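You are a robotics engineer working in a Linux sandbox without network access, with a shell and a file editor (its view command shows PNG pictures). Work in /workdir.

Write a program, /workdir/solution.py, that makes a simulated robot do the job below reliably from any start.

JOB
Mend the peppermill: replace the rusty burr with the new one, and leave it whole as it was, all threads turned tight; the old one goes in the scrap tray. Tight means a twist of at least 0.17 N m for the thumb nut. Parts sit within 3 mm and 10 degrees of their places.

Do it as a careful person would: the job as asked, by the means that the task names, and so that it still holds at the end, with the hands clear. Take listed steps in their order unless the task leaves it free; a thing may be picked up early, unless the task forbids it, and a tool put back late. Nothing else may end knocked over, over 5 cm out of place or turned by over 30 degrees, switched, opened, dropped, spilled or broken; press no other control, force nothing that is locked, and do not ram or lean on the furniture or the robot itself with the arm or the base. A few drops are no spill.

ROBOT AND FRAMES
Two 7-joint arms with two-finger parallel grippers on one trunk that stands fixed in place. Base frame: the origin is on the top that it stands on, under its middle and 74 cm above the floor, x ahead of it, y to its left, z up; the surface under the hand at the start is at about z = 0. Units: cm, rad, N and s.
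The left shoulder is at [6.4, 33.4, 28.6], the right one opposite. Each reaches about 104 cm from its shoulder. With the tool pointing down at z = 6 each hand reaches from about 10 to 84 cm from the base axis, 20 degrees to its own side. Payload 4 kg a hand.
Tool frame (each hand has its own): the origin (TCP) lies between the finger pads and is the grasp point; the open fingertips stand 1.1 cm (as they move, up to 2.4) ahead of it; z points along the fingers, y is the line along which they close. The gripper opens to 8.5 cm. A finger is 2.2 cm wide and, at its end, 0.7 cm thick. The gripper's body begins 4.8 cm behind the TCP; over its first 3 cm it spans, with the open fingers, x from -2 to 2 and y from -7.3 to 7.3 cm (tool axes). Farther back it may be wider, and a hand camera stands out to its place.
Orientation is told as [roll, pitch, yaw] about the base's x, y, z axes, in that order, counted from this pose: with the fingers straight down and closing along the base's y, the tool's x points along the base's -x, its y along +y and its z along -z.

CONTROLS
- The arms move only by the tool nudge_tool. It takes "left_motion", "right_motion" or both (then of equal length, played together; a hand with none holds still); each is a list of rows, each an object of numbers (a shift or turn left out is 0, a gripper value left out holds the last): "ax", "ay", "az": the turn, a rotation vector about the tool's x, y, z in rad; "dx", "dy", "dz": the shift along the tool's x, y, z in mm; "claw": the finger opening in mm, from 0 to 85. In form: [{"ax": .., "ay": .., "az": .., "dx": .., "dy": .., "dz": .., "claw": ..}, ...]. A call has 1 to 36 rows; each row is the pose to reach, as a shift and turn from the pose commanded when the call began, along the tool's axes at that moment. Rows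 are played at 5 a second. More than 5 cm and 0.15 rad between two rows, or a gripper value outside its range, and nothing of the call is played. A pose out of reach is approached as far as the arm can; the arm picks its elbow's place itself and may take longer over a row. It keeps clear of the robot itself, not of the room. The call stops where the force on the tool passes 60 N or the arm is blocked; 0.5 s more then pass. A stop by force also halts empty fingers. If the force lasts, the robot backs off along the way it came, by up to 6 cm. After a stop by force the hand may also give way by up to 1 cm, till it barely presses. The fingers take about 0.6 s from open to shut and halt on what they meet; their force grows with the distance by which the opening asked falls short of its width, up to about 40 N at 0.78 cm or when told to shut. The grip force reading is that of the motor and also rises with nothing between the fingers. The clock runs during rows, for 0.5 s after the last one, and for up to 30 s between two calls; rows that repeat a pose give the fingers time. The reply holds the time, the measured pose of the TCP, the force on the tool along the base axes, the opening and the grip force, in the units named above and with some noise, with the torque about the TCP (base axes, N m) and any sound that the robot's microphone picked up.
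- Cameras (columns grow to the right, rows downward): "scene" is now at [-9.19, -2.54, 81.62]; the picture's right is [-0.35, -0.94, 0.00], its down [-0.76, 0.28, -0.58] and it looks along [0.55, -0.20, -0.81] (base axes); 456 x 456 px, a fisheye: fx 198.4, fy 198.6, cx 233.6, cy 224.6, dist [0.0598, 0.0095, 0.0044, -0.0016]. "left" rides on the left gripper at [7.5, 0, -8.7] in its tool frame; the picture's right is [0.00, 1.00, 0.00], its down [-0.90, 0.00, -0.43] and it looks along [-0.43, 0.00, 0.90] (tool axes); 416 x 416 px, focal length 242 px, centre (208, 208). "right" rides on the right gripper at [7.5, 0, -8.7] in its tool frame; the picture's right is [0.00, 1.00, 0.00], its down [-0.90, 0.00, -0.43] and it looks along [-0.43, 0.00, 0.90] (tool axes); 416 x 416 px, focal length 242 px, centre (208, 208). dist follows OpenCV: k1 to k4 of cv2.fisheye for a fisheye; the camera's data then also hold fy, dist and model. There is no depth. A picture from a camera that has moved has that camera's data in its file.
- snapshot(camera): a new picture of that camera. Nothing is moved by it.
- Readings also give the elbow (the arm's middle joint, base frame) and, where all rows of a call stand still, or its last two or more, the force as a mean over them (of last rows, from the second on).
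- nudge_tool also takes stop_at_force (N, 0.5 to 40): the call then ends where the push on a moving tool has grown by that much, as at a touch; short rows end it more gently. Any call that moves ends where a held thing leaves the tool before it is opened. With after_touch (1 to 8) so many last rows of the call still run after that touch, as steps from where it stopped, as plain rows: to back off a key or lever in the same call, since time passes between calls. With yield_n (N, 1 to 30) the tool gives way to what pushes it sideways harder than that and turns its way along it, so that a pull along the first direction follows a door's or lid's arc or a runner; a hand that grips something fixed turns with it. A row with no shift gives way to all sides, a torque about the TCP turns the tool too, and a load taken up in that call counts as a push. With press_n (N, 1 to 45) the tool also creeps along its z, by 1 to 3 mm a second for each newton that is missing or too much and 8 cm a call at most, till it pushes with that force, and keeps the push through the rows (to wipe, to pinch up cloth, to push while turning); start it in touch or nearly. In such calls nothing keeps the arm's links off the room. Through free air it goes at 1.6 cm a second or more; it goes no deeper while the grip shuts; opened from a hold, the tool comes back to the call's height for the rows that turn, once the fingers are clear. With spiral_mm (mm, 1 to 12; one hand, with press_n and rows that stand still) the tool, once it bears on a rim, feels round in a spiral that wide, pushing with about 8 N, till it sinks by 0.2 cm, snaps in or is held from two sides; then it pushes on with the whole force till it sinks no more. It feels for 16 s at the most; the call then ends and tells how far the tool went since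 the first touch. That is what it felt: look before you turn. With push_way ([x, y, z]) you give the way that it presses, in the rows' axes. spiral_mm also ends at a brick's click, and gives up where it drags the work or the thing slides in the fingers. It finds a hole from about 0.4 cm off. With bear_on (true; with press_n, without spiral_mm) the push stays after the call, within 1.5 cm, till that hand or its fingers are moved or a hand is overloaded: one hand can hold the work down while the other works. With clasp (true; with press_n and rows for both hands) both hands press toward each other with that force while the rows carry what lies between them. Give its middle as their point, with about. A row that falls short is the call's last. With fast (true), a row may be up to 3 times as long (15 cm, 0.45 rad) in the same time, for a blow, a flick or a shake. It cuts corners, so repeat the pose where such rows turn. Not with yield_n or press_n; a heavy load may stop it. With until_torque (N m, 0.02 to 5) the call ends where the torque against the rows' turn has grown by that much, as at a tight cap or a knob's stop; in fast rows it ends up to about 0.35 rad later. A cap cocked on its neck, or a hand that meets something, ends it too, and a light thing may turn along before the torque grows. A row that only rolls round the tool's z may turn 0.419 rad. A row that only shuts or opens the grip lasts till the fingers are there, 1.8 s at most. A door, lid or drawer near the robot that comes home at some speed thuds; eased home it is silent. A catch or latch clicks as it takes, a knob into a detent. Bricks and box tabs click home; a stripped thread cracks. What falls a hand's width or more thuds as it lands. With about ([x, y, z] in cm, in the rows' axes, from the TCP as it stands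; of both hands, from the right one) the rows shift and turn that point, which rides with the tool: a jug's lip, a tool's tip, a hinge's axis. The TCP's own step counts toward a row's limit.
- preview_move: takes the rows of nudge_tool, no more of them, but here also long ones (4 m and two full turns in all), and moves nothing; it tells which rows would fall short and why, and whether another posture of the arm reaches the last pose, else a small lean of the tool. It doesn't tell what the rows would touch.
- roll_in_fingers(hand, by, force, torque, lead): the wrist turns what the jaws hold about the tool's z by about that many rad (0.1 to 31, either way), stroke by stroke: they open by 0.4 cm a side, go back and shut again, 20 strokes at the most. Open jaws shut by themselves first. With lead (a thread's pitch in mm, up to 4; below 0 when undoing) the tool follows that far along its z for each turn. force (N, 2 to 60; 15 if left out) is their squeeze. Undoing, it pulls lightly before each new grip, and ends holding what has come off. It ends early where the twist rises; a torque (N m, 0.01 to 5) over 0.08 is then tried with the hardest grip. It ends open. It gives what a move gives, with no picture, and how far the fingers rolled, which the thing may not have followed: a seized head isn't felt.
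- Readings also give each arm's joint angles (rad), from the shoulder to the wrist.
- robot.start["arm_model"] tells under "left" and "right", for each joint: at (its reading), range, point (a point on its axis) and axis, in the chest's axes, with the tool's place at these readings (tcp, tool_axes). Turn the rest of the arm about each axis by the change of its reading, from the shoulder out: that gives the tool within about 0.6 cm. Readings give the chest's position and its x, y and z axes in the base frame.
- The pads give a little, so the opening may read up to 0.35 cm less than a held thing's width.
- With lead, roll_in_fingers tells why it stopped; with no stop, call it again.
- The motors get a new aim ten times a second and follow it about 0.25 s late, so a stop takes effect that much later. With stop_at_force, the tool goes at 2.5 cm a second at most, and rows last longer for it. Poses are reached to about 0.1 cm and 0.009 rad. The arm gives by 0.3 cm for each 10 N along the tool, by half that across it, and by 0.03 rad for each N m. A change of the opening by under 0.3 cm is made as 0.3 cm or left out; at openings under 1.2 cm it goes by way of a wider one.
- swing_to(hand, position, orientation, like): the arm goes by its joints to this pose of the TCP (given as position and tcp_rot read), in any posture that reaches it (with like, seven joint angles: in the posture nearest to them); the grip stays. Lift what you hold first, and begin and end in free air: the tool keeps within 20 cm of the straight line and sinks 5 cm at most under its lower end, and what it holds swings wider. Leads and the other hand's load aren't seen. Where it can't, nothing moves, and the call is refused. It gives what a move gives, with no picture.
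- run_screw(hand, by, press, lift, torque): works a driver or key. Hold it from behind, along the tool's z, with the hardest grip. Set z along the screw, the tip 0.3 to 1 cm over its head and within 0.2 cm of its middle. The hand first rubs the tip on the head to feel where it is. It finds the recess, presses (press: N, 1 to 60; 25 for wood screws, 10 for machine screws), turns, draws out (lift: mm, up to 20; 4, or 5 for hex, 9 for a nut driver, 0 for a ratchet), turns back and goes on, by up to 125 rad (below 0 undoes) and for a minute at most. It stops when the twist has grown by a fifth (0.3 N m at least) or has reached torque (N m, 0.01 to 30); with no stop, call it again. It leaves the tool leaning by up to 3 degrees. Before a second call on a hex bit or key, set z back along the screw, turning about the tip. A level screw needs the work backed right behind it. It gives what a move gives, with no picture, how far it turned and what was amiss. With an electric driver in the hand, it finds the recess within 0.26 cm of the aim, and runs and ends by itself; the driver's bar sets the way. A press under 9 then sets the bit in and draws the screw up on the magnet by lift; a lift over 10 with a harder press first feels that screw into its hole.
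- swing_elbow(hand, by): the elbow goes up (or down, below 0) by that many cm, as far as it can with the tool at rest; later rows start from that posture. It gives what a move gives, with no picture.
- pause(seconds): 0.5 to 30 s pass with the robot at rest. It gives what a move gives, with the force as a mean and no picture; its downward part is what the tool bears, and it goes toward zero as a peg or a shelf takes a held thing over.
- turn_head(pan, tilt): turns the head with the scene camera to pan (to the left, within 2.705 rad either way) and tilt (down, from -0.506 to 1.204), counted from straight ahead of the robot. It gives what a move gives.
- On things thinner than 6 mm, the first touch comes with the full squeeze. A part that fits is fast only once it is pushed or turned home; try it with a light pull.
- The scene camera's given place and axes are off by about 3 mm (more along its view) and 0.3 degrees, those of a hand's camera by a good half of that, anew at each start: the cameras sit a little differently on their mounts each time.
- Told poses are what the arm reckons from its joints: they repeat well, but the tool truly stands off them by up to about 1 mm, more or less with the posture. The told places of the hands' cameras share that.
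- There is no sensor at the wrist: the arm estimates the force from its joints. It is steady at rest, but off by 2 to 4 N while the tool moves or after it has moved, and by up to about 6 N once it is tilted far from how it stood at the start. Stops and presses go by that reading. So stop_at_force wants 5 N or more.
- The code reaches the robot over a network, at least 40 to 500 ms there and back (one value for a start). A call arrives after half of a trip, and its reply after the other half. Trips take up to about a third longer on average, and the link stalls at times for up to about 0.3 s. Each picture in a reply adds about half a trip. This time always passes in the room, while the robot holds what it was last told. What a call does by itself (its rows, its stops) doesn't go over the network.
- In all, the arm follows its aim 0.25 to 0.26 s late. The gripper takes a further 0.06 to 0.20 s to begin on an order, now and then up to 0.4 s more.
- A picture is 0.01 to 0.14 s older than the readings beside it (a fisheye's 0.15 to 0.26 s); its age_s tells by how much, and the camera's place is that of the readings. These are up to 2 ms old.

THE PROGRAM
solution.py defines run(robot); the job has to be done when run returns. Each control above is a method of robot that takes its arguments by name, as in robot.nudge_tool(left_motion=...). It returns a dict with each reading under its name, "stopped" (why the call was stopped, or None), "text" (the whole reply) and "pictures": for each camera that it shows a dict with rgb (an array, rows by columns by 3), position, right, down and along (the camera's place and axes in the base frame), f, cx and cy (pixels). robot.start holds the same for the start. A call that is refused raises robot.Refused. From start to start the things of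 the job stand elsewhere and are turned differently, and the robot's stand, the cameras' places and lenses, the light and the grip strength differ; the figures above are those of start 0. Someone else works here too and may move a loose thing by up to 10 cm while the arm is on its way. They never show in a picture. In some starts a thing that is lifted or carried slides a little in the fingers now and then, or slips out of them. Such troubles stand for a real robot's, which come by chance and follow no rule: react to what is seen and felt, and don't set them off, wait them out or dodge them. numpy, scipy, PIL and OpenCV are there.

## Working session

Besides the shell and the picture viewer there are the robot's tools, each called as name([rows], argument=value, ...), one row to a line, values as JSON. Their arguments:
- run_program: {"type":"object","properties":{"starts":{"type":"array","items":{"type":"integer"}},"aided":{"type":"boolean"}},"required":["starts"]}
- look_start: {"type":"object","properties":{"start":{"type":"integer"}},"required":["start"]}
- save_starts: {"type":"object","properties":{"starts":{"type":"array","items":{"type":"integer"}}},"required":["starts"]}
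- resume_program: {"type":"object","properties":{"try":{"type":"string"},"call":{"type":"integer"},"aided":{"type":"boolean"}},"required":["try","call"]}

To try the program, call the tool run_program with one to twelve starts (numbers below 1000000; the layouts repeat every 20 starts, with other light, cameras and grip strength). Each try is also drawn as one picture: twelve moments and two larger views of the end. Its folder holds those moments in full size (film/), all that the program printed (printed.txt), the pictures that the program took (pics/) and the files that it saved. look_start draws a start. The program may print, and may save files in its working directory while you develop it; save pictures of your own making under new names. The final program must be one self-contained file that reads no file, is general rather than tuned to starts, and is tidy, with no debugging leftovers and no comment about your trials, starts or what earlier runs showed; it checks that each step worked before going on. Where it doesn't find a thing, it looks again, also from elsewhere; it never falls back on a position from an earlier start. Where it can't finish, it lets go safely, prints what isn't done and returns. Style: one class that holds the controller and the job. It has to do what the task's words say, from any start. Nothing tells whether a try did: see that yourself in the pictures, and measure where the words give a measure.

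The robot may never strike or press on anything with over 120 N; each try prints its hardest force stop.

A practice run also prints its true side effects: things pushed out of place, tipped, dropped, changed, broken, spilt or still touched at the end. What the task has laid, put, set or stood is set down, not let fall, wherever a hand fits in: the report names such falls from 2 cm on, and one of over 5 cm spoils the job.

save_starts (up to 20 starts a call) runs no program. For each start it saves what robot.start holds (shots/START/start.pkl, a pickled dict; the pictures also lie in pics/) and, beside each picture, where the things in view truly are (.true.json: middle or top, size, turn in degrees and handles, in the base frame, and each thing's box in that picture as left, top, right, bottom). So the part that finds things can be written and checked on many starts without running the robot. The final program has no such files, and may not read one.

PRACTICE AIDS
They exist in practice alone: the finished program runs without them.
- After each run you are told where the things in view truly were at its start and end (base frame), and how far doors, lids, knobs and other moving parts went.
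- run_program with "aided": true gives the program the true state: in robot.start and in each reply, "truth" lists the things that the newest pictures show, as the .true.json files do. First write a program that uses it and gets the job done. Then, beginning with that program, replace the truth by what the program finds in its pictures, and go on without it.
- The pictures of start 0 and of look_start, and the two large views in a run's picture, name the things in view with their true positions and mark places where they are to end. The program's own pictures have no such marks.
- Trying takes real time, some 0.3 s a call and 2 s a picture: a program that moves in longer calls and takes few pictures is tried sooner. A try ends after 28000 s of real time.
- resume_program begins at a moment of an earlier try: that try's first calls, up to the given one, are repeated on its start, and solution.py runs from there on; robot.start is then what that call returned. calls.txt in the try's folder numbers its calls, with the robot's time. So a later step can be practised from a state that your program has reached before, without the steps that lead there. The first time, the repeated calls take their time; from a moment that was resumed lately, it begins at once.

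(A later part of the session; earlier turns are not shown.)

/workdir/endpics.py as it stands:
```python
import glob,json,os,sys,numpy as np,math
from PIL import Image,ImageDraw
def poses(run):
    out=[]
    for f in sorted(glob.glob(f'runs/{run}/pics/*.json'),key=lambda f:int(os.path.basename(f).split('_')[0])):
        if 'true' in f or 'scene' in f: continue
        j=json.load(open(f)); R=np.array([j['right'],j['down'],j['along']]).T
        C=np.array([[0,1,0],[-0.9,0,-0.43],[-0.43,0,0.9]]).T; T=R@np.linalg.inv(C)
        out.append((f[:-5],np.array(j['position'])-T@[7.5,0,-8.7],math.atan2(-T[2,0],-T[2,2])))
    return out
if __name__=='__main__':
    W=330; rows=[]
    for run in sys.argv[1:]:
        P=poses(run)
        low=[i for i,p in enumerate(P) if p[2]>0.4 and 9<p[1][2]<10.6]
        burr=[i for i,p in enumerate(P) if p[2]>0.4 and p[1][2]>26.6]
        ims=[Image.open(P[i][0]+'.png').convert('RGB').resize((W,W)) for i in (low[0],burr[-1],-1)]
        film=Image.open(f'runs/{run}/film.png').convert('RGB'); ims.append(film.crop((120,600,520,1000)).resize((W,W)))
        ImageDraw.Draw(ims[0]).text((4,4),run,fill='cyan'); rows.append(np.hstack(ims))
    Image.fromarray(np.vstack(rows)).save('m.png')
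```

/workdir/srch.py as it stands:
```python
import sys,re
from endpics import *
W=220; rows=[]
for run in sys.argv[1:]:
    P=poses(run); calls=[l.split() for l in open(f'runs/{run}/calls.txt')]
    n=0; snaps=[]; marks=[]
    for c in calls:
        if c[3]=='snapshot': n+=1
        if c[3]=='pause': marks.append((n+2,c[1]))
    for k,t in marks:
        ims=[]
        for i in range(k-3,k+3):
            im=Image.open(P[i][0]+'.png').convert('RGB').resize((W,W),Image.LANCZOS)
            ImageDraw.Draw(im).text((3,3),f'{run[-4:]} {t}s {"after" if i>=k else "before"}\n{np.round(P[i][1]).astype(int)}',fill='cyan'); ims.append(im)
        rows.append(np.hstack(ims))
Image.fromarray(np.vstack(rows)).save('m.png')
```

View /workdir/m.png

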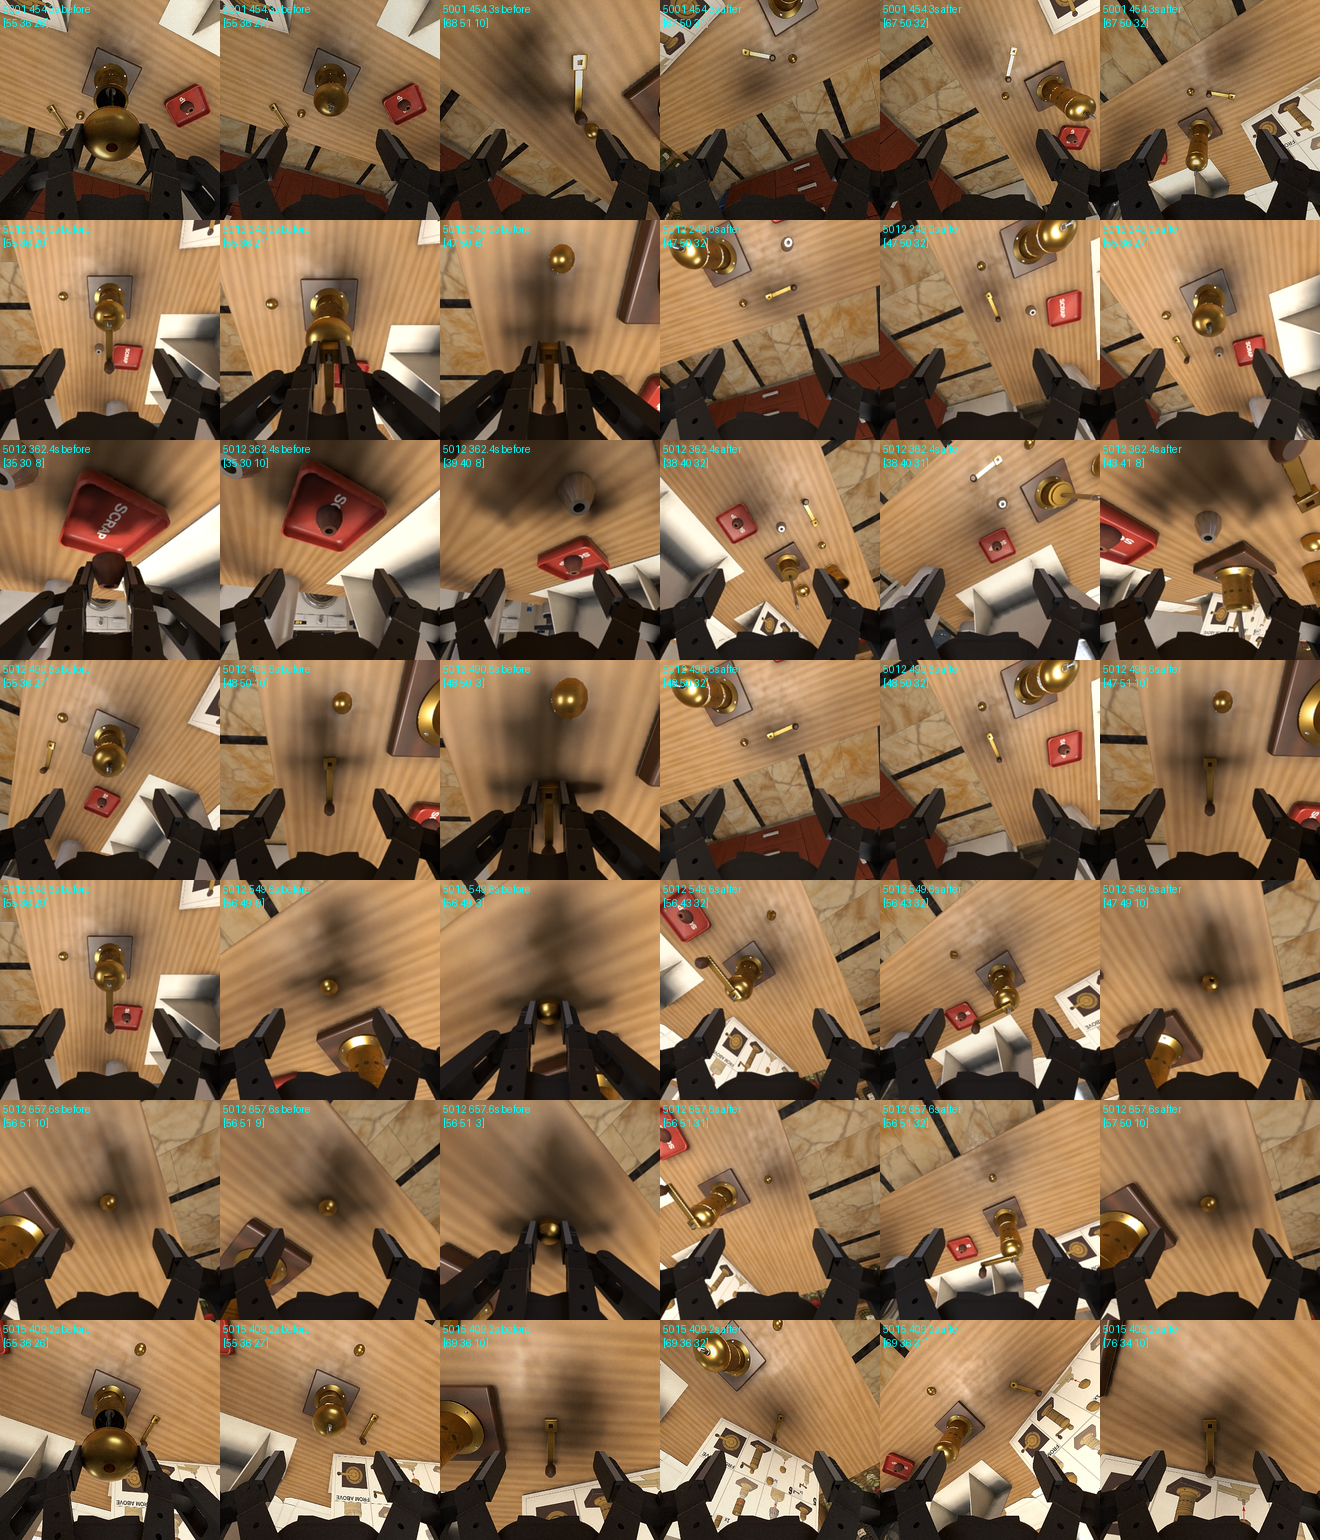

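run_program(starts=[6000,6002,6004,6005,6006,6009,6011,6013,6007,6018,6025,6039])

```text
start 6000: the program ran to its end; ended at 749 s after 360 calls; force stops 0; side effects: none; picture: runs/068_start6000/film.png
truly, at the start (base frame, cm): new burr middle [63.1, -22.2, 1.4], turned 57.0 degrees; mill barrel middle [50.0, -21.0, 12.0], turned 0.0 degrees; domed cover middle [50.0, -21.0, 16.9], turned 0.0 degrees; mill crank middle [53.7, -21.0, 20.4], turned 0.0 degrees; thumb nut middle [50.0, -21.0, 20.8], turned 0.0 degrees; mill scrap top [82.2, -15.2, 0.4], turned 19.0 degrees; leaflet middle [30.4, 6.5, 13.3], turned -8.0 degrees; leaflet middle [76.0, 4.1, 13.3], turned 180.0 degrees; pepper mill base middle [50.0, -21.0, 10.3], turned 0.0 degrees
truly, at the end (base frame, cm): mill barrel middle [50.0, -21.0, 12.0], turned 1.0 degrees; domed cover middle [50.0, -21.0, 16.9], turned -1.0 degrees; mill crank middle [53.7, -21.0, 20.3], turned -1.0 degrees; mill scrap top [82.3, -15.2, 0.4], turned 19.0 degrees; white pizza box left front ear middle [24.6, 47.6, 0.2], turned to -0.0 degrees (shut 90.0, open 0.0); white pizza box left side middle [36.8, 47.6, 0.2], turned to 0.0 degrees (shut 90.0, open 0.0); white pizza box front wall middle [24.8, 36.0, 0.2], turned to -0.0 degrees (shut 90.0, open 0.0); white pizza box middle [36.8, 36.0, 0.2], turned -90.0 degrees; white pizza box wall top middle [22.0, 36.0, 0.2], turned to -0.0 degrees (shut 90.0, open 0.0); white pizza box inner wall middle [19.3, 36.0, 0.2], turned to 0.0 degrees (shut 90.0, open 0.0); white pizza box left back ear middle [48.9, 47.5, 0.2], turned to 0.0 degrees (shut 90.0, open 0.0)
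truly, parts that move: white pizza box right back ear turns from 90 (shut) to 0 (open) degrees: 0 at the start, 0 to 0 on the way, 0 at the end; white pizza box right side turns from 90 (shut) to 0 (open) degrees: 0 at the start, 0 to 0 on the way, 0 at the end; white pizza box right lid wing turns from 90 (shut) to 0 (open) degrees: 0 at the start, 0 to 0 on the way, 0 at the end; white pizza box back wall turns from 90 (shut) to 0 (open) degrees: -0 at the start, -0 to -0 on the way, -0 at the end; white pizza box lid turns from 90 (shut) to 0 (open) degrees: 0 at the start, 0 to 0 on the way, 0 at the end; white pizza box left back ear turns from 90 (shut) to 0 (open) degrees: 0 at the start, 0 to 0 on the way, 0 at the end; white pizza box left lid wing turns from 90 (shut) to 0 (open) degrees: 0 at the start, 0 to 0 on the way, 0 at the end; white pizza box left side turns from 90 (shut) to 0 (open) degrees: 0 at the start, 0 to 0 on the way, 0 at the end
The mill has its new burr and is tight again; the rusty burr is in the scrap tray.

start 6002: the program ran to its end; ended at 747 s after 330 calls; force stops 0; side effects: none; picture: runs/068_start6002/film.png
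truly, at the start (base frame, cm): new burr middle [50.2, 50.6, 1.4], turned 23.0 degrees; mill barrel middle [55.0, 36.0, 12.0], turned 180.0 degrees; domed cover middle [55.0, 36.0, 16.9], turned 180.0 degrees; mill crank middle [51.3, 36.0, 20.4], turned 180.0 degrees; thumb nut middle [55.0, 36.0, 20.8], turned -180.0 degrees; mill scrap top [38.1, 41.3, 0.4], turned -53.0 degrees; leaflet middle [29.0, 10.9, 13.3], turned 0.0 degrees; scrap tray middle [38.1, 41.3, 1.1], turned -53.0 degrees; pepper mill base middle [55.0, 36.0, 10.3], turned 180.0 degrees
truly, at the end (base frame, cm): mill barrel middle [55.1, 36.0, 12.0], turned 179.0 degrees; domed cover middle [55.0, 35.9, 16.9], turned 180.0 degrees; mill crank middle [51.4, 36.0, 20.3], turned 179.0 degrees; thumb nut middle [55.1, 36.0, 20.8], turned -151.0 degrees; rusty burr middle [38.2, 41.3, 1.8], turned -180.0 degrees; mill scrap top [38.1, 41.3, 0.4], turned -53.0 degrees; scrap tray middle [38.1, 41.3, 1.1], turned -53.0 degrees
truly, parts that move: white pizza box right lid wing turns from 90 (shut) to 0 (open) degrees: 0 at the start, 0 to 0 on the way, 0 at the end; white pizza box lid turns from 90 (shut) to 0 (open) degrees: 0 at the start, 0 to 0 on the way, 0 at the end; white pizza box lid flap turns from 90 (shut) to 0 (open) degrees: 0 at the start, 0 to 0 on the way, 0 at the end; white pizza box right back ear turns from 90 (shut) to 0 (open) degrees: 0 at the start, 0 to 0 on the way, 0 at the end; white pizza box back wall turns from 90 (shut) to 0 (open) degrees: -0 at the start, -0 to -0 on the way, -0 at the end; white pizza box left lid wing turns from 90 (shut) to 0 (open) degrees: 0 at the start, 0 to 0 on the way, 0 at the end; white pizza box left back ear turns from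 90 (shut) to 0 (open) degrees: 0 at the start, 0 to 0 on the way, 0 at the end; white pizza box left side turns from 90 (shut) to 0 (open) degrees: 0 at the start, 0 to 0 on the way, 0 at the end
The mill has its new burr and is tight again; the rusty burr is in the scrap tray.

start 6004: the program ran to its end; ended at 673 s after 341 calls; force stops 0; side effects: none; picture: runs/068_start6004/film.png
truly, at the start (base frame, cm): new burr middle [58.7, -32.1, 1.4], turned -97.0 degrees; mill barrel middle [50.0, -21.0, 12.0], turned 0.0 degrees; domed cover middle [50.0, -21.0, 16.9], turned 0.0 degrees; mill crank middle [53.7, -21.0, 20.4], turned 0.0 degrees; thumb nut middle [50.0, -21.0, 20.8], turned 0.0 degrees; mill scrap top [79.6, -32.6, 0.4], turned 55.0 degrees; leaflet middle [29.4, 4.5, 13.3], turned -13.0 degrees
truly, at the end (base frame, cm): mill barrel middle [50.0, -21.1, 12.0], turned -1.0 degrees; domed cover middle [50.0, -21.1, 16.9], turned -1.0 degrees; mill crank middle [53.7, -21.2, 20.3], turned -2.0 degrees; mill scrap top [79.6, -32.6, 0.4], turned 55.0 degrees; white pizza box left front ear middle [24.6, 47.5, 0.2], turned to -0.0 degrees (shut 90.0, open 0.0); white pizza box left side middle [36.8, 47.6, 0.2], turned to 0.0 degrees (shut 90.0, open 0.0); white pizza box front wall middle [24.8, 36.0, 0.2], turned to -0.0 degrees (shut 90.0, open 0.0); white pizza box middle [36.8, 36.0, 0.2], turned -90.0 degrees; white pizza box wall top middle [22.0, 36.0, 0.2], turned to -0.0 degrees (shut 90.0, open 0.0); white pizza box inner wall middle [19.3, 36.0, 0.2], turned to 0.0 degrees (shut 90.0, open 0.0); white pizza box left back ear middle [48.9, 47.5, 0.2], turned to 0.0 degrees (shut 90.0, open 0.0)
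truly, parts that move: white pizza box right back ear turns from 90 (shut) to 0 (open) degrees: 0 at the start, 0 to 0 on the way, 0 at the end; white pizza box right side turns from 90 (shut) to 0 (open) degrees: 0 at the start, 0 to 0 on the way, 0 at the end; white pizza box right lid wing turns from 90 (shut) to 0 (open) degrees: 0 at the start, 0 to 0 on the way, 0 at the end; white pizza box back wall turns from 90 (shut) to 0 (open) degrees: -0 at the start, -0 to -0 on the way, -0 at the end; white pizza box right front ear turns from 90 (shut) to 0 (open) degrees: -0 at the start, -0 to -0 on the way, -0 at the end; white pizza box lid turns from 90 (shut) to 0 (open) degrees: 0 at the start, 0 to 0 on the way, 0 at the end; white pizza box left back ear turns from 90 (shut) to 0 (open) degrees: 0 at the start, 0 to 0 on the way, 0 at the end; white pizza box left lid wing turns from 90 (shut) to 0 (open) degrees: 0 at the start, 0 to 0 on the way, 0 at the end
The mill has its new burr and is tight again; the rusty burr is in the scrap tray.

start 6005: the program ran to its end; ended at 638 s after 344 calls; force stops 0; side effects: none; picture: runs/068_start6005/film.png
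truly, at the start (base frame, cm): new burr middle [68.6, -7.9, 1.4], turned -82.0 degrees; mill barrel middle [55.0, -16.0, 12.0], turned 0.0 degrees; domed cover middle [55.0, -16.0, 16.9], turned 0.0 degrees; mill crank middle [58.7, -16.0, 20.4], turned 0.0 degrees; thumb nut middle [55.0, -16.0, 20.8], turned 0.0 degrees; mill scrap top [89.1, -12.9, 0.4], turned -29.0 degrees; leaflet middle [32.9, 5.7, 13.3], turned 6.0 degrees
truly, at the end (base frame, cm): mill barrel middle [55.1, -16.0, 12.0], turned 0.0 degrees; domed cover middle [55.0, -16.0, 16.9], turned -1.0 degrees; mill crank middle [58.7, -16.0, 20.3], turned -1.0 degrees; mill scrap top [89.1, -12.9, 0.4], turned -29.0 degrees; white pizza box left front ear middle [29.6, 52.5, 0.2], turned to -0.0 degrees (shut 90.0, open 0.0); white pizza box front wall middle [29.8, 41.0, 0.2], turned to -0.0 degrees (shut 90.0, open 0.0); white pizza box wall top middle [27.0, 41.0, 0.2], turned to -0.0 degrees (shut 90.0, open 0.0); white pizza box inner wall middle [24.3, 41.0, 0.2], turned to 0.0 degrees (shut 90.0, open 0.0); white pizza box left side middle [41.8, 52.6, 0.2], turned to 0.0 degrees (shut 90.0, open 0.0); white pizza box middle [41.8, 41.0, 0.2], turned -90.0 degrees; white pizza box right front ear middle [29.6, 29.4, 0.2], turned to -0.0 degrees (shut 90.0, open 0.0)
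truly, parts that move: white pizza box right back ear turns from 90 (shut) to 0 (open) degrees: 0 at the start, 0 to 0 on the way, 0 at the end; white pizza box right side turns from 90 (shut) to 0 (open) degrees: 0 at the start, 0 to 0 on the way, 0 at the end; white pizza box right front ear turns from 90 (shut) to 0 (open) degrees: -0 at the start, -0 to -0 on the way, -0 at the end; white pizza box right lid wing turns from 90 (shut) to 0 (open) degrees: 0 at the start, 0 to 0 on the way, 0 at the end; white pizza box back wall turns from 90 (shut) to 0 (open) degrees: -0 at the start, -0 to -0 on the way, -0 at the end; white pizza box lid turns from 90 (shut) to 0 (open) degrees: 0 at the start, 0 to 0 on the way, 0 at the end; white pizza box left back ear turns from 90 (shut) to 0 (open) degrees: 0 at the start, 0 to 0 on the way, 0 at the end; white pizza box front wall turns from 90 (shut) to 0 (open) degrees: -0 at the start, -0 to -0 on the way, -0 at the end
The mill has its new burr and is tight again; the rusty burr is in the scrap tray.

start 6006: the program ran to its end; ended at 675 s after 324 calls; force stops 0; side effects: none; picture: runs/068_start6006/film.png
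truly, at the start (base frame, cm): new burr middle [64.8, -28.2, 1.4], turned 81.0 degrees; mill barrel middle [55.0, -16.0, 12.0], turned 0.0 degrees; domed cover middle [55.0, -16.0, 16.9], turned 0.0 degrees; mill crank middle [58.7, -16.0, 20.4], turned 0.0 degrees; thumb nut middle [55.0, -16.0, 20.8], turned 0.0 degrees; mill scrap top [82.1, -26.7, 0.4], turned 26.0 degrees; leaflet middle [32.2, 9.1, 13.3], turned -7.0 degrees; pepper mill base middle [55.0, -16.0, 10.3], turned 0.0 degrees
truly, at the end (base frame, cm): mill barrel middle [54.9, -16.0, 12.0], turned -2.0 degrees; domed cover middle [55.0, -16.1, 16.9], turned 1.0 degrees; mill crank middle [58.7, -16.1, 20.3], turned -2.0 degrees; mill scrap top [82.1, -26.7, 0.4], turned 26.0 degrees; white pizza box left front ear middle [29.6, 52.5, 0.2], turned to -0.0 degrees (shut 90.0, open 0.0); white pizza box front wall middle [29.8, 41.0, 0.2], turned to -0.0 degrees (shut 90.0, open 0.0); white pizza box wall top middle [27.0, 41.0, 0.2], turned to -0.0 degrees (shut 90.0, open 0.0); white pizza box inner wall middle [24.3, 41.0, 0.2], turned to 0.0 degrees (shut 90.0, open 0.0); white pizza box left side middle [41.8, 52.6, 0.2], turned to 0.0 degrees (shut 90.0, open 0.0); white pizza box middle [41.8, 41.0, 0.2], turned -90.0 degrees; white pizza box right front ear middle [29.6, 29.4, 0.2], turned to -0.0 degrees (shut 90.0, open 0.0)
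truly, parts that move: white pizza box right side turns from 90 (shut) to 0 (open) degrees: 0 at the start, 0 to 0 on the way, 0 at the end; white pizza box right back ear turns from 90 (shut) to 0 (open) degrees: 0 at the start, 0 to 0 on the way, 0 at the end; white pizza box right front ear turns from 90 (shut) to 0 (open) degrees: -0 at the start, -0 to -0 on the way, -0 at the end; white pizza box right lid wing turns from 90 (shut) to 0 (open) degrees: 0 at the start, 0 to 0 on the way, 0 at the end; white pizza box back wall turns from 90 (shut) to 0 (open) degrees: -0 at the start, -0 to -0 on the way, -0 at the end; white pizza box lid turns from 90 (shut) to 0 (open) degrees: 0 at the start, 0 to 0 on the way, 0 at the end; white pizza box left back ear turns from 90 (shut) to 0 (open) degrees: 0 at the start, 0 to 0 on the way, 0 at the end; white pizza box front wall turns from 90 (shut) to 0 (open) degrees: -0 at the start, -0 to -0 on the way, -0 at the end
The mill has its new burr and is tight again; the rusty burr is in the scrap tray.

start 6009: the program ran to its end; ended at 655 s after 318 calls; force stops 0; side effects: none; picture: runs/068_start6009/film.png
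truly, at the start (base frame, cm): new burr middle [22.3, 42.7, 1.4], turned -37.0 degrees; mill barrel middle [55.0, 36.0, 12.0], turned 180.0 degrees; domed cover middle [55.0, 36.0, 16.9], turned 180.0 degrees; mill crank middle [51.3, 36.0, 20.4], turned 180.0 degrees; mill scrap top [31.4, 37.9, 0.4], turned -178.0 degrees; leaflet middle [29.0, 10.9, 13.3], turned 0.0 degrees; white pizza box right lid wing middle [44.2, -10.4, 0.2], turned to 0.0 degrees (shut 90.0, open 0.0); scrap tray middle [31.4, 37.9, 1.1], turned -178.0 degrees; meat pide middle [19.5, -7.5, 2.1], turned 2.0 degrees
truly, at the end (base frame, cm): mill barrel middle [54.9, 36.0, 12.0], turned -180.0 degrees; domed cover middle [55.0, 36.0, 16.9], turned 180.0 degrees; mill crank middle [51.3, 36.1, 20.3], turned 179.0 degrees; thumb nut middle [55.0, 36.0, 20.8], turned -157.0 degrees; rusty burr middle [31.3, 38.0, 1.8], turned 157.0 degrees; mill scrap top [31.4, 37.9, 0.4], turned -178.0 degrees; scrap tray middle [31.4, 37.9, 1.1], turned -178.0 degrees
truly, parts that move: white pizza box right lid wing turns from 90 (shut) to 0 (open) degrees: 0 at the start, 0 to 0 on the way, 0 at the end; white pizza box lid turns from 90 (shut) to 0 (open) degrees: 0 at the start, 0 to 0 on the way, 0 at the end; white pizza box lid flap turns from 90 (shut) to 0 (open) degrees: 0 at the start, 0 to 0 on the way, 0 at the end; white pizza box right back ear turns from 90 (shut) to 0 (open) degrees: 0 at the start, 0 to 0 on the way, 0 at the end; white pizza box back wall turns from 90 (shut) to 0 (open) degrees: -0 at the start, -0 to -0 on the way, -0 at the end; white pizza box left lid wing turns from 90 (shut) to 0 (open) degrees: 0 at the start, 0 to 0 on the way, 0 at the end; white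 pizza box left back ear turns from 90 (shut) to 0 (open) degrees: 0 at the start, 0 to 0 on the way, 0 at the end; white pizza box left side turns from 90 (shut) to 0 (open) degrees: 0 at the start, 0 to 0 on the way, 0 at the end
The mill has its new burr and is tight again; the rusty burr is in the scrap tray.

start 6011: the program ran to its end; ended at 624 s after 327 calls; force stops 0; side effects: none; picture: runs/068_start6011/film.png
truly, at the start (base frame, cm): new burr middle [44.9, 38.6, 1.4], turned -56.0 degrees; mill barrel middle [55.0, 36.0, 12.0], turned -180.0 degrees; domed cover middle [55.0, 36.0, 16.9], turned -180.0 degrees; mill crank middle [51.3, 36.0, 20.4], turned -180.0 degrees; mill scrap top [27.8, 43.9, 0.4], turned 147.0 degrees; leaflet middle [29.0, 10.9, 13.3], turned 0.0 degrees; scrap tray middle [27.8, 43.9, 1.1], turned 147.0 degrees; white pizza box right lid wing middle [44.2, -10.4, 0.2], turned to 0.0 degrees (shut 90.0, open 0.0); pepper mill base middle [55.0, 36.0, 10.3], turned -180.0 degrees; white pizza box right back ear middle [56.2, -9.4, 0.2], turned to 0.0 degrees (shut 90.0, open 0.0)
truly, at the end (base frame, cm): mill barrel middle [54.8, 35.7, 12.0], turned -179.0 degrees; domed cover middle [54.7, 35.6, 16.9], turned -180.0 degrees; mill crank middle [51.0, 35.6, 20.3], turned 180.0 degrees; thumb nut middle [54.7, 35.7, 20.8], turned -132.0 degrees; rusty burr middle [27.9, 43.8, 1.8], turned 113.0 degrees; mill scrap top [27.8, 43.9, 0.4], turned 147.0 degrees; scrap tray middle [27.8, 43.9, 1.1], turned 147.0 degrees
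truly, parts that move: white pizza box right lid wing turns from 90 (shut) to 0 (open) degrees: 0 at the start, 0 to 0 on the way, 0 at the end; white pizza box right back ear turns from 90 (shut) to 0 (open) degrees: 0 at the start, 0 to 0 on the way, 0 at the end; white pizza box lid turns from 90 (shut) to 0 (open) degrees: 0 at the start, 0 to 0 on the way, 0 at the end; white pizza box back wall turns from 90 (shut) to 0 (open) degrees: -0 at the start, -0 to -0 on the way, -0 at the end; white pizza box lid flap turns from 90 (shut) to 0 (open) degrees: 0 at the start, 0 to 0 on the way, 0 at the end; white pizza box left lid wing turns from 90 (shut) to 0 (open) degrees: 0 at the start, 0 to 0 on the way, 0 at the end; white pizza box left back ear turns from 90 (shut) to 0 (open) degrees: 0 at the start, 0 to 0 on the way, 0 at the end; white pizza box right side turns from 90 (shut) to 0 (open) degrees: 0 at the start, 0 to 0 on the way, 0 at the end
The mill has its new burr and is tight again; the rusty burr is in the scrap tray.

start 6013: the program ran to its end; ended at 646 s after 320 calls; force stops 0; side effects: none; picture: runs/068_start6013/film.png
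truly, at the start (base frame, cm): new burr middle [40.7, 38.0, 1.4], turned 81.0 degrees; mill barrel middle [55.0, 36.0, 12.0], turned -180.0 degrees; domed cover middle [55.0, 36.0, 16.9], turned -180.0 degrees; mill crank middle [51.3, 36.0, 20.4], turned -180.0 degrees; thumb nut middle [55.0, 36.0, 20.8], turned -180.0 degrees; mill scrap top [33.6, 52.3, 0.4], turned 108.0 degrees; leaflet middle [29.0, 10.9, 13.3], turned 0.0 degrees; scrap tray middle [33.6, 52.3, 1.1], turned 108.0 degrees; white pizza box right lid wing middle [44.2, -10.4, 0.2], turned to 0.0 degrees (shut 90.0, open 0.0); meat pide middle [19.5, -7.5, 2.1], turned 2.0 degrees; white pizza box right back ear middle [56.2, -9.4, 0.2], turned to 0.0 degrees (shut 90.0, open 0.0); spinach pide middle [19.5, -15.0, 2.1], turned -2.0 degrees; white pizza box lid flap middle [33.5, -21.0, 0.2], turned to 0.0 degrees (shut 90.0, open 0.0); baking board middle [19.5, -15.0, 0.6], turned 0.0 degrees; white pizza box lid middle [44.6, -21.0, 0.2], turned to 0.0 degrees (shut 90.0, open 0.0); pepper mill base middle [55.0, 36.0, 10.3], turned -180.0 degrees
truly, at the end (base frame, cm): mill barrel middle [55.1, 36.0, 12.0], turned 180.0 degrees; domed cover middle [55.1, 36.0, 16.9], turned -180.0 degrees; mill crank middle [51.4, 36.1, 20.3], turned 179.0 degrees; thumb nut middle [55.1, 36.0, 20.8], turned -156.0 degrees; rusty burr middle [33.5, 52.4, 1.8], turned 135.0 degrees; mill scrap top [33.6, 52.3, 0.4], turned 108.0 degrees; scrap tray middle [33.6, 52.3, 1.1], turned 108.0 degrees
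truly, parts that move: white pizza box right lid wing turns from 90 (shut) to 0 (open) degrees: 0 at the start, 0 to 0 on the way, 0 at the end; white pizza box right back ear turns from 90 (shut) to 0 (open) degrees: 0 at the start, 0 to 0 on the way, 0 at the end; white pizza box lid flap turns from 90 (shut) to 0 (open) degrees: 0 at the start, 0 to 0 on the way, 0 at the end; white pizza box lid turns from 90 (shut) to 0 (open) degrees: 0 at the start, 0 to 0 on the way, 0 at the end; white pizza box back wall turns from 90 (shut) to 0 (open) degrees: -0 at the start, -0 to -0 on the way, -0 at the end; white pizza box left lid wing turns from 90 (shut) to 0 (open) degrees: 0 at the start, 0 to 0 on the way, 0 at the end; white pizza box left back ear turns from 90 (shut) to 0 (open) degrees: 0 at the start, 0 to 0 on the way, 0 at the end; white pizza box left side turns from 90 (shut) to 0 (open) degrees: 0 at the start, 0 to 0 on the way, 0 at the end
The mill has its new burr and is tight again; the rusty burr is in the scrap tray.

start 6007: the program ran to its end; ended at 752 s after 368 calls; force stops 0; side effects: none; picture: runs/068_start6007/film.png
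truly, at the start (base frame, cm): new burr middle [12.7, -7.5, 1.4], turned 166.0 degrees; mill barrel middle [14.0, 5.0, 12.0], turned -90.0 degrees; domed cover middle [14.0, 5.0, 16.9], turned -90.0 degrees; mill crank middle [14.0, 1.3, 20.4], turned -90.0 degrees; thumb nut middle [14.0, 5.0, 20.8], turned -90.0 degrees; mill scrap top [5.6, -18.4, 0.4], turned 85.0 degrees; leaflet middle [39.1, -21.0, 13.3], turned 90.0 degrees; leaflet middle [35.6, 31.0, 13.3], turned -101.0 degrees
truly, at the end (base frame, cm): new burr middle [14.0, 5.0, 10.1], turned -157.0 degrees; mill barrel middle [14.0, 5.0, 12.0], turned -94.0 degrees; domed cover middle [14.0, 5.0, 16.9], turned -91.0 degrees; mill crank middle [13.9, 1.3, 20.3], turned -92.0 degrees; thumb nut middle [14.0, 5.0, 20.8], turned -81.0 degrees; rusty burr middle [5.6, -18.7, 1.8], turned -138.0 degrees; mill scrap top [5.6, -18.4, 0.4], turned 85.0 degrees; leaflet middle [35.6, 31.0, 13.3], turned -101.0 degrees; leaflet middle [39.1, -21.0, 13.3], turned 90.0 degrees
truly, parts that move: white pizza box right side turns from 90 (shut) to 0 (open) degrees: 0 at the start, 0 to 0 on the way, 0 at the end; white pizza box right front ear turns from 90 (shut) to 0 (open) degrees: -0 at the start, -0 to -0 on the way, -0 at the end; white pizza box front wall turns from 90 (shut) to 0 (open) degrees: -0 at the start, -0 to -0 on the way, -0 at the end; white pizza box wall top turns from 90 (shut) to 0 (open) degrees: -0 at the start, -0 to -0 on the way, -0 at the end; white pizza box inner wall turns from 90 (shut) to 0 (open) degrees: 0 at the start, 0 to 0 on the way, 0 at the end
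The mill has its new burr and is tight again; the rusty burr is in the scrap tray.

start 6018: the program ran to its end; ended at 805 s after 399 calls; force stops 0; side effects: none; picture: runs/068_start6018/film.png
truly, at the start (base frame, cm): new burr middle [2.5, -21.7, 1.4], turned -130.0 degrees; mill barrel middle [14.0, 5.0, 12.0], turned -90.0 degrees; domed cover middle [14.0, 5.0, 16.9], turned -90.0 degrees; mill crank middle [14.0, 1.3, 20.4], turned -90.0 degrees; thumb nut middle [14.0, 5.0, 20.8], turned -90.0 degrees; mill scrap top [19.8, -9.6, 0.4], turned -50.0 degrees; leaflet middle [37.2, 25.5, 13.3], turned -74.0 degrees; leaflet middle [39.1, -21.0, 13.3], turned 90.0 degrees; scrap tray middle [19.8, -9.6, 1.1], turned -50.0 degrees
truly, at the end (base frame, cm): new burr middle [14.1, 5.0, 10.1], turned 119.0 degrees; mill barrel middle [14.1, 5.0, 12.0], turned -87.0 degrees; domed cover middle [14.1, 5.0, 16.9], turned -85.0 degrees; mill crank middle [14.0, 1.3, 20.3], turned -91.0 degrees; thumb nut middle [14.1, 5.0, 20.8], turned -127.0 degrees; rusty burr middle [20.2, -9.4, 1.8], turned 180.0 degrees; mill scrap top [19.8, -9.6, 0.4], turned -50.0 degrees; leaflet middle [37.2, 25.5, 13.3], turned -74.0 degrees; leaflet middle [39.1, -21.0, 13.3], turned 90.0 degrees
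truly, parts that move: white pizza box right back ear turns from 90 (shut) to 0 (open) degrees: 0 at the start, 0 to 0 on the way, 0 at the end; white pizza box front wall turns from 90 (shut) to 0 (open) degrees: -0 at the start, -0 to -0 on the way, -0 at the end; white pizza box wall top turns from 90 (shut) to 0 (open) degrees: -0 at the start, -0 to -0 on the way, -0 at the end; white pizza box inner wall turns from 90 (shut) to 0 (open) degrees: 0 at the start, 0 to 0 on the way, 0 at the end; white pizza box right front ear turns from 90 (shut) to 0 (open) degrees: -0 at the start, -0 to -0 on the way, -0 at the end; white pizza box right side turns from 90 (shut) to 0 (open) degrees: 0 at the start, 0 to 0 on the way, 0 at the end; white pizza box right lid wing turns from 90 (shut) to 0 (open) degrees: 0 at the start, 0 to 0 on the way, 0 at the end
The mill has its new burr and is tight again; the rusty burr is in the scrap tray.

start 6025: the program ran to its end; ended at 639 s after 317 calls; force stops 0; side effects: none; picture: runs/068_start6025/film.png
truly, at the start (base frame, cm): new burr middle [68.6, -7.9, 1.4], turned -82.0 degrees; mill barrel middle [55.0, -16.0, 12.0], turned 0.0 degrees; domed cover middle [55.0, -16.0, 16.9], turned 0.0 degrees; mill crank middle [58.7, -16.0, 20.4], turned 0.0 degrees; thumb nut middle [55.0, -16.0, 20.8], turned 0.0 degrees; mill scrap top [89.1, -12.9, 0.4], turned -29.0 degrees; leaflet middle [32.9, 5.7, 13.3], turned 6.0 degrees; pepper mill base middle [55.0, -16.0, 10.3], turned 0.0 degrees; white pizza box right side middle [41.8, 29.4, 0.2], turned to 0.0 degrees (shut 90.0, open 0.0); white pizza box right front ear middle [29.6, 29.4, 0.2], turned to -0.0 degrees (shut 90.0, open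 0.0); white pizza box right back ear middle [53.9, 29.4, 0.2], turned to 0.0 degrees (shut 90.0, open 0.0)
truly, at the end (base frame, cm): mill barrel middle [55.0, -15.9, 12.0], turned 1.0 degrees; domed cover middle [55.0, -15.9, 16.9], turned 0.0 degrees; mill crank middle [58.7, -16.1, 20.3], turned -2.0 degrees; mill scrap top [89.2, -12.9, 0.4], turned -29.0 degrees; white pizza box left front ear middle [29.6, 52.5, 0.2], turned to -0.0 degrees (shut 90.0, open 0.0); white pizza box front wall middle [29.8, 41.0, 0.2], turned to -0.0 degrees (shut 90.0, open 0.0); white pizza box wall top middle [27.0, 41.0, 0.2], turned to -0.0 degrees (shut 90.0, open 0.0); white pizza box inner wall middle [24.3, 41.0, 0.2], turned to 0.0 degrees (shut 90.0, open 0.0); white pizza box left side middle [41.8, 52.6, 0.2], turned to 0.0 degrees (shut 90.0, open 0.0); white pizza box middle [41.8, 41.0, 0.2], turned -90.0 degrees; white pizza box right front ear middle [29.6, 29.4, 0.2], turned to -0.0 degrees (shut 90.0, open 0.0)
truly, parts that move: white pizza box right side turns from 90 (shut) to 0 (open) degrees: 0 at the start, 0 to 0 on the way, 0 at the end; white pizza box right front ear turns from 90 (shut) to 0 (open) degrees: -0 at the start, -0 to -0 on the way, -0 at the end; white pizza box right back ear turns from 90 (shut) to 0 (open) degrees: 0 at the start, 0 to 0 on the way, 0 at the end; white pizza box back wall turns from 90 (shut) to 0 (open) degrees: -0 at the start, -0 to -0 on the way, -0 at the end; white pizza box right lid wing turns from 90 (shut) to 0 (open) degrees: 0 at the start, 0 to 0 on the way, 0 at the end; white pizza box lid turns from 90 (shut) to 0 (open) degrees: 0 at the start, 0 to 0 on the way, 0 at the end; white pizza box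 left back ear turns from 90 (shut) to 0 (open) degrees: 0 at the start, 0 to 0 on the way, 0 at the end; white pizza box front wall turns from 90 (shut) to 0 (open) degrees: -0 at the start, -0 to -0 on the way, -0 at the end
The mill has its new burr and is tight again; the rusty burr is in the scrap tray.

start 6039: the program ran to its end; ended at 687 s after 339 calls; force stops 0; side effects: none; picture: runs/068_start6039/film.png
truly, at the start (base frame, cm): new burr middle [71.8, -34.9, 1.4], turned -27.0 degrees; mill barrel middle [55.0, -16.0, 12.0], turned 0.0 degrees; domed cover middle [55.0, -16.0, 16.9], turned 0.0 degrees; mill crank middle [58.7, -16.0, 20.4], turned 0.0 degrees; thumb nut middle [55.0, -16.0, 20.8], turned 0.0 degrees; mill scrap top [74.1, -22.7, 0.4], turned -84.0 degrees; leaflet middle [32.8, 6.9, 13.3], turned -2.0 degrees; pepper mill base middle [55.0, -16.0, 10.3], turned 0.0 degrees
truly, at the end (base frame, cm): mill barrel middle [55.1, -16.0, 12.0], turned 0.0 degrees; domed cover middle [55.1, -16.0, 16.9], turned 0.0 degrees; mill crank middle [58.7, -16.1, 20.3], turned -1.0 degrees; rusty burr middle [74.4, -23.2, 1.8], turned 179.0 degrees; mill scrap top [74.1, -22.7, 0.4], turned -84.0 degrees; white pizza box left front ear middle [29.6, 52.5, 0.2], turned to -0.0 degrees (shut 90.0, open 0.0); white pizza box front wall middle [29.8, 41.0, 0.2], turned to -0.0 degrees (shut 90.0, open 0.0); white pizza box wall top middle [27.0, 41.0, 0.2], turned to -0.0 degrees (shut 90.0, open 0.0); white pizza box inner wall middle [24.3, 41.0, 0.2], turned to 0.0 degrees (shut 90.0, open 0.0); white pizza box left side middle [41.8, 52.6, 0.2], turned to 0.0 degrees (shut 90.0, open 0.0); white pizza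 box middle [41.8, 41.0, 0.2], turned -90.0 degrees; white pizza box right front ear middle [29.6, 29.4, 0.2], turned to -0.0 degrees (shut 90.0, open 0.0)
truly, parts that move: white pizza box right back ear turns from 90 (shut) to 0 (open) degrees: 0 at the start, 0 to 0 on the way, 0 at the end; white pizza box right side turns from 90 (shut) to 0 (open) degrees: 0 at the start, 0 to 0 on the way, 0 at the end; white pizza box right front ear turns from 90 (shut) to 0 (open) degrees: -0 at the start, -0 to -0 on the way, -0 at the end; white pizza box right lid wing turns from 90 (shut) to 0 (open) degrees: 0 at the start, 0 to 0 on the way, 0 at the end; white pizza box back wall turns from 90 (shut) to 0 (open) degrees: -0 at the start, -0 to -0 on the way, -0 at the end; white pizza box lid turns from 90 (shut) to 0 (open) degrees: 0 at the start, 0 to 0 on the way, 0 at the end; white pizza box left back ear turns from 90 (shut) to 0 (open) degrees: 0 at the start, 0 to 0 on the way, 0 at the end; white pizza box front wall turns from 90 (shut) to 0 (open) degrees: -0 at the start, -0 to -0 on the way, -0 at the end
The mill has its new burr and is tight again; the rusty burr is in the scrap tray.
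```

```bash
cd /workdir; for r in runs/068_*; do echo $r pauses $(grep pause $r/calls.txt | awk '{print $2}' | tr '\n' ' ') previews $(grep -c preview $r/calls.txt) rolls $(grep -c roll_in $r/calls.txt); done; sed -i 's/W=330/W=250/' endpics.py; python3 endpics.py 068_start6000 068_start6004 068_start6005 068_start6006 068_start6025 068_start6039; python3 - <<'EOF'
from endpics import *
print([(os.path.basename(p[0])[:3],np.round(p[1],1).tolist()) for p in poses('068_start6011') if np.hypot(p[1][0]-55,p[1][1]-36)<1.5])
c=[l.split() for l in open('runs/068_start6011/calls.txt')]
print([(a[0],b[1],round(float(b[1])-float(a[1]),1)) for a,b in zip(c,c[1:]) if float(b[1])-float(a[1])>6 and 200<float(b[1])<480])
EOF
```

```text
runs/068_start6000 pauses 448.3 previews 50 rolls 2
runs/068_start6002 pauses 251.7 previews 46 rolls 2
runs/068_start6004 pauses previews 44 rolls 2
runs/068_start6005 pauses 310.2 previews 44 rolls 2
runs/068_start6006 pauses previews 40 rolls 2
runs/068_start6007 pauses 416.2 505.8 previews 50 rolls 2
runs/068_start6009 pauses previews 40 rolls 2
runs/068_start6011 pauses previews 40 rolls 2
runs/068_start6013 pauses previews 40 rolls 2
runs/068_start6018 pauses 462.9 previews 78 rolls 2
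runs/068_start6025 pauses previews 40 rolls 2
runs/068_start6039 pauses previews 44 rolls 2
[('022', [55.0, 35.9, 31.5]), ('026', [55.0, 35.9, 31.5]), ('029', [55.0, 35.9, 31.5]), ('033', [55.0, 35.9, 31.5]), ('038', [55.0, 35.9, 28.4]), ('100', [54.9, 36.0, 23.8]), ('117', [54.9, 35.9, 28.7]), ('122', [55.0, 35.9, 21.0]), ('139', [55.0, 35.9, 27.0]), ('144', [55.0, 35.9, 17.9]), ('161', [55.0, 35.9, 27.1]), ('165', [55.0, 36.0, 16.4]), ('183', [55.1, 36.4, 26.0]), ('189', [55.2, 36.3, 11.3]), ('217', [54.6, 36.3, 25.8]), ('229', [54.0, 36.6, 27.1]), ('244', [54.9, 35.9, 31.6]), ('250', [54.8, 35.7, 27.1]), ('266', [55.0, 35.4, 25.6]), ('275', [54.8, 35.5, 27.1]), ('289', [54.8, 35.5, 25.6]), ('298', [54.6, 35.5, 28.6]), ('312', [54.7, 35.6, 25.9]), ('366', [54.7, 35.7, 29.0]), ('367', [54.7, 35.7, 29.0])]
[('155', '281.5', 6.2), ('188', '331.3', 8.6), ('190', '353.7', 21.0), ('211', '380.7', 7.2), ('255', '441.3', 8.9)]
```

View /workdir/m.png

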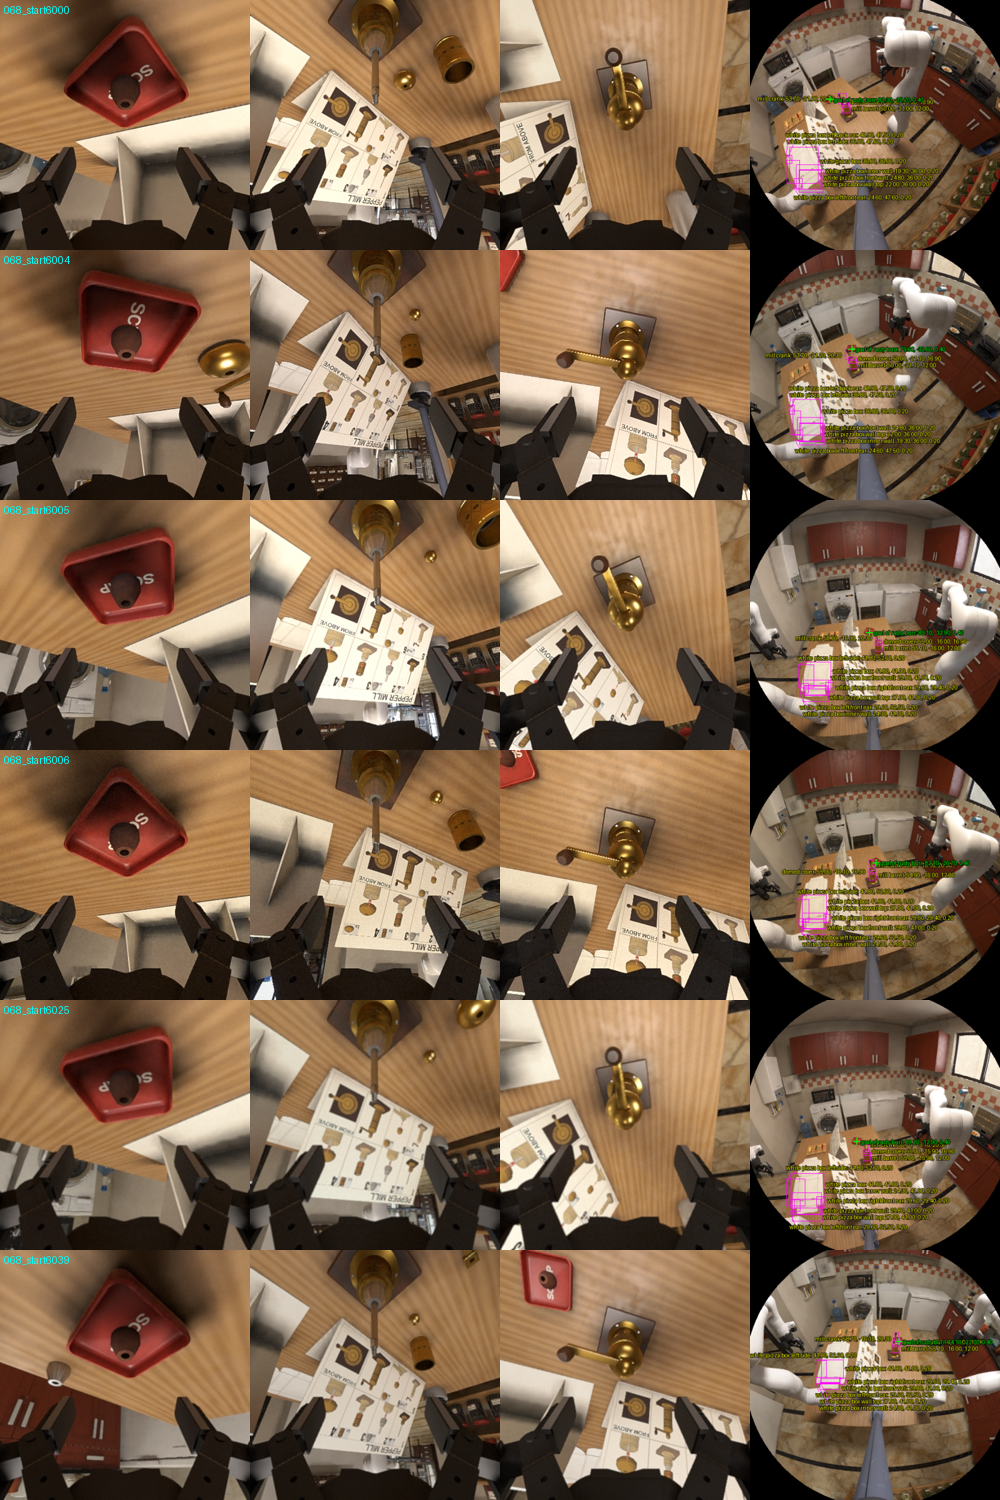

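```bash
cd /workdir && python3 srch.py 068_start6000 068_start6002 068_start6005 068_start6007 068_start6018; cmp solution.py final_v6.py && cmp solution.py runs/068_start6000/solution.py && echo same; grep -n "open(\|import \|print(\|start [0-9]\|trial\|debug" solution.py; tail -32 solution.py
```

```text
same
2:import contextlib
3:import itertools
4:import math
5:from collections import namedtuple
7:import cv2
8:import numpy as np
9:from scipy import ndimage
10:from scipy.spatial.transform import Rotation
1391:                print(f'Stopped: {trouble}.')
1393:            print('Not done:', ', '.join(f'{name} to the {target}' for name, target in self.steps))
1395:            print('The mill has its new burr and is tight again; the rusty burr is in the scrap tray.')
        if not (self.spot('crank') and self.placed_right('crank', 'mill')):
            self.steps = [('nut', 'table'), ('crank', 'mill'), ('nut', 'mill')]
            self.work_off()

    def let_go(self):
        """Sets down what is still in the hand, and takes the hand away."""
        if self.holding():
            self.set_down('table')
        if self.holding():
            self.mount()
        if self.holding():
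            self.feel_down(PARTS[self.held['name']]['grip'] - 1)
        if self.holding():
            self.release()
        if self.hand:
            self.set_claw(self.hand, WIDE)
            self.park(self.hand)

    def run(self):
        for work in (self.mend, self.let_go):
            try:
                work()
            except Exception as trouble:
                print(f'Stopped: {trouble}.')
        if self.steps:
            print('Not done:', ', '.join(f'{name} to the {target}' for name, target in self.steps))
        else:
            print('The mill has its new burr and is tight again; the rusty burr is in the scrap tray.')


def run(robot):
    MillMender(robot).run()
```

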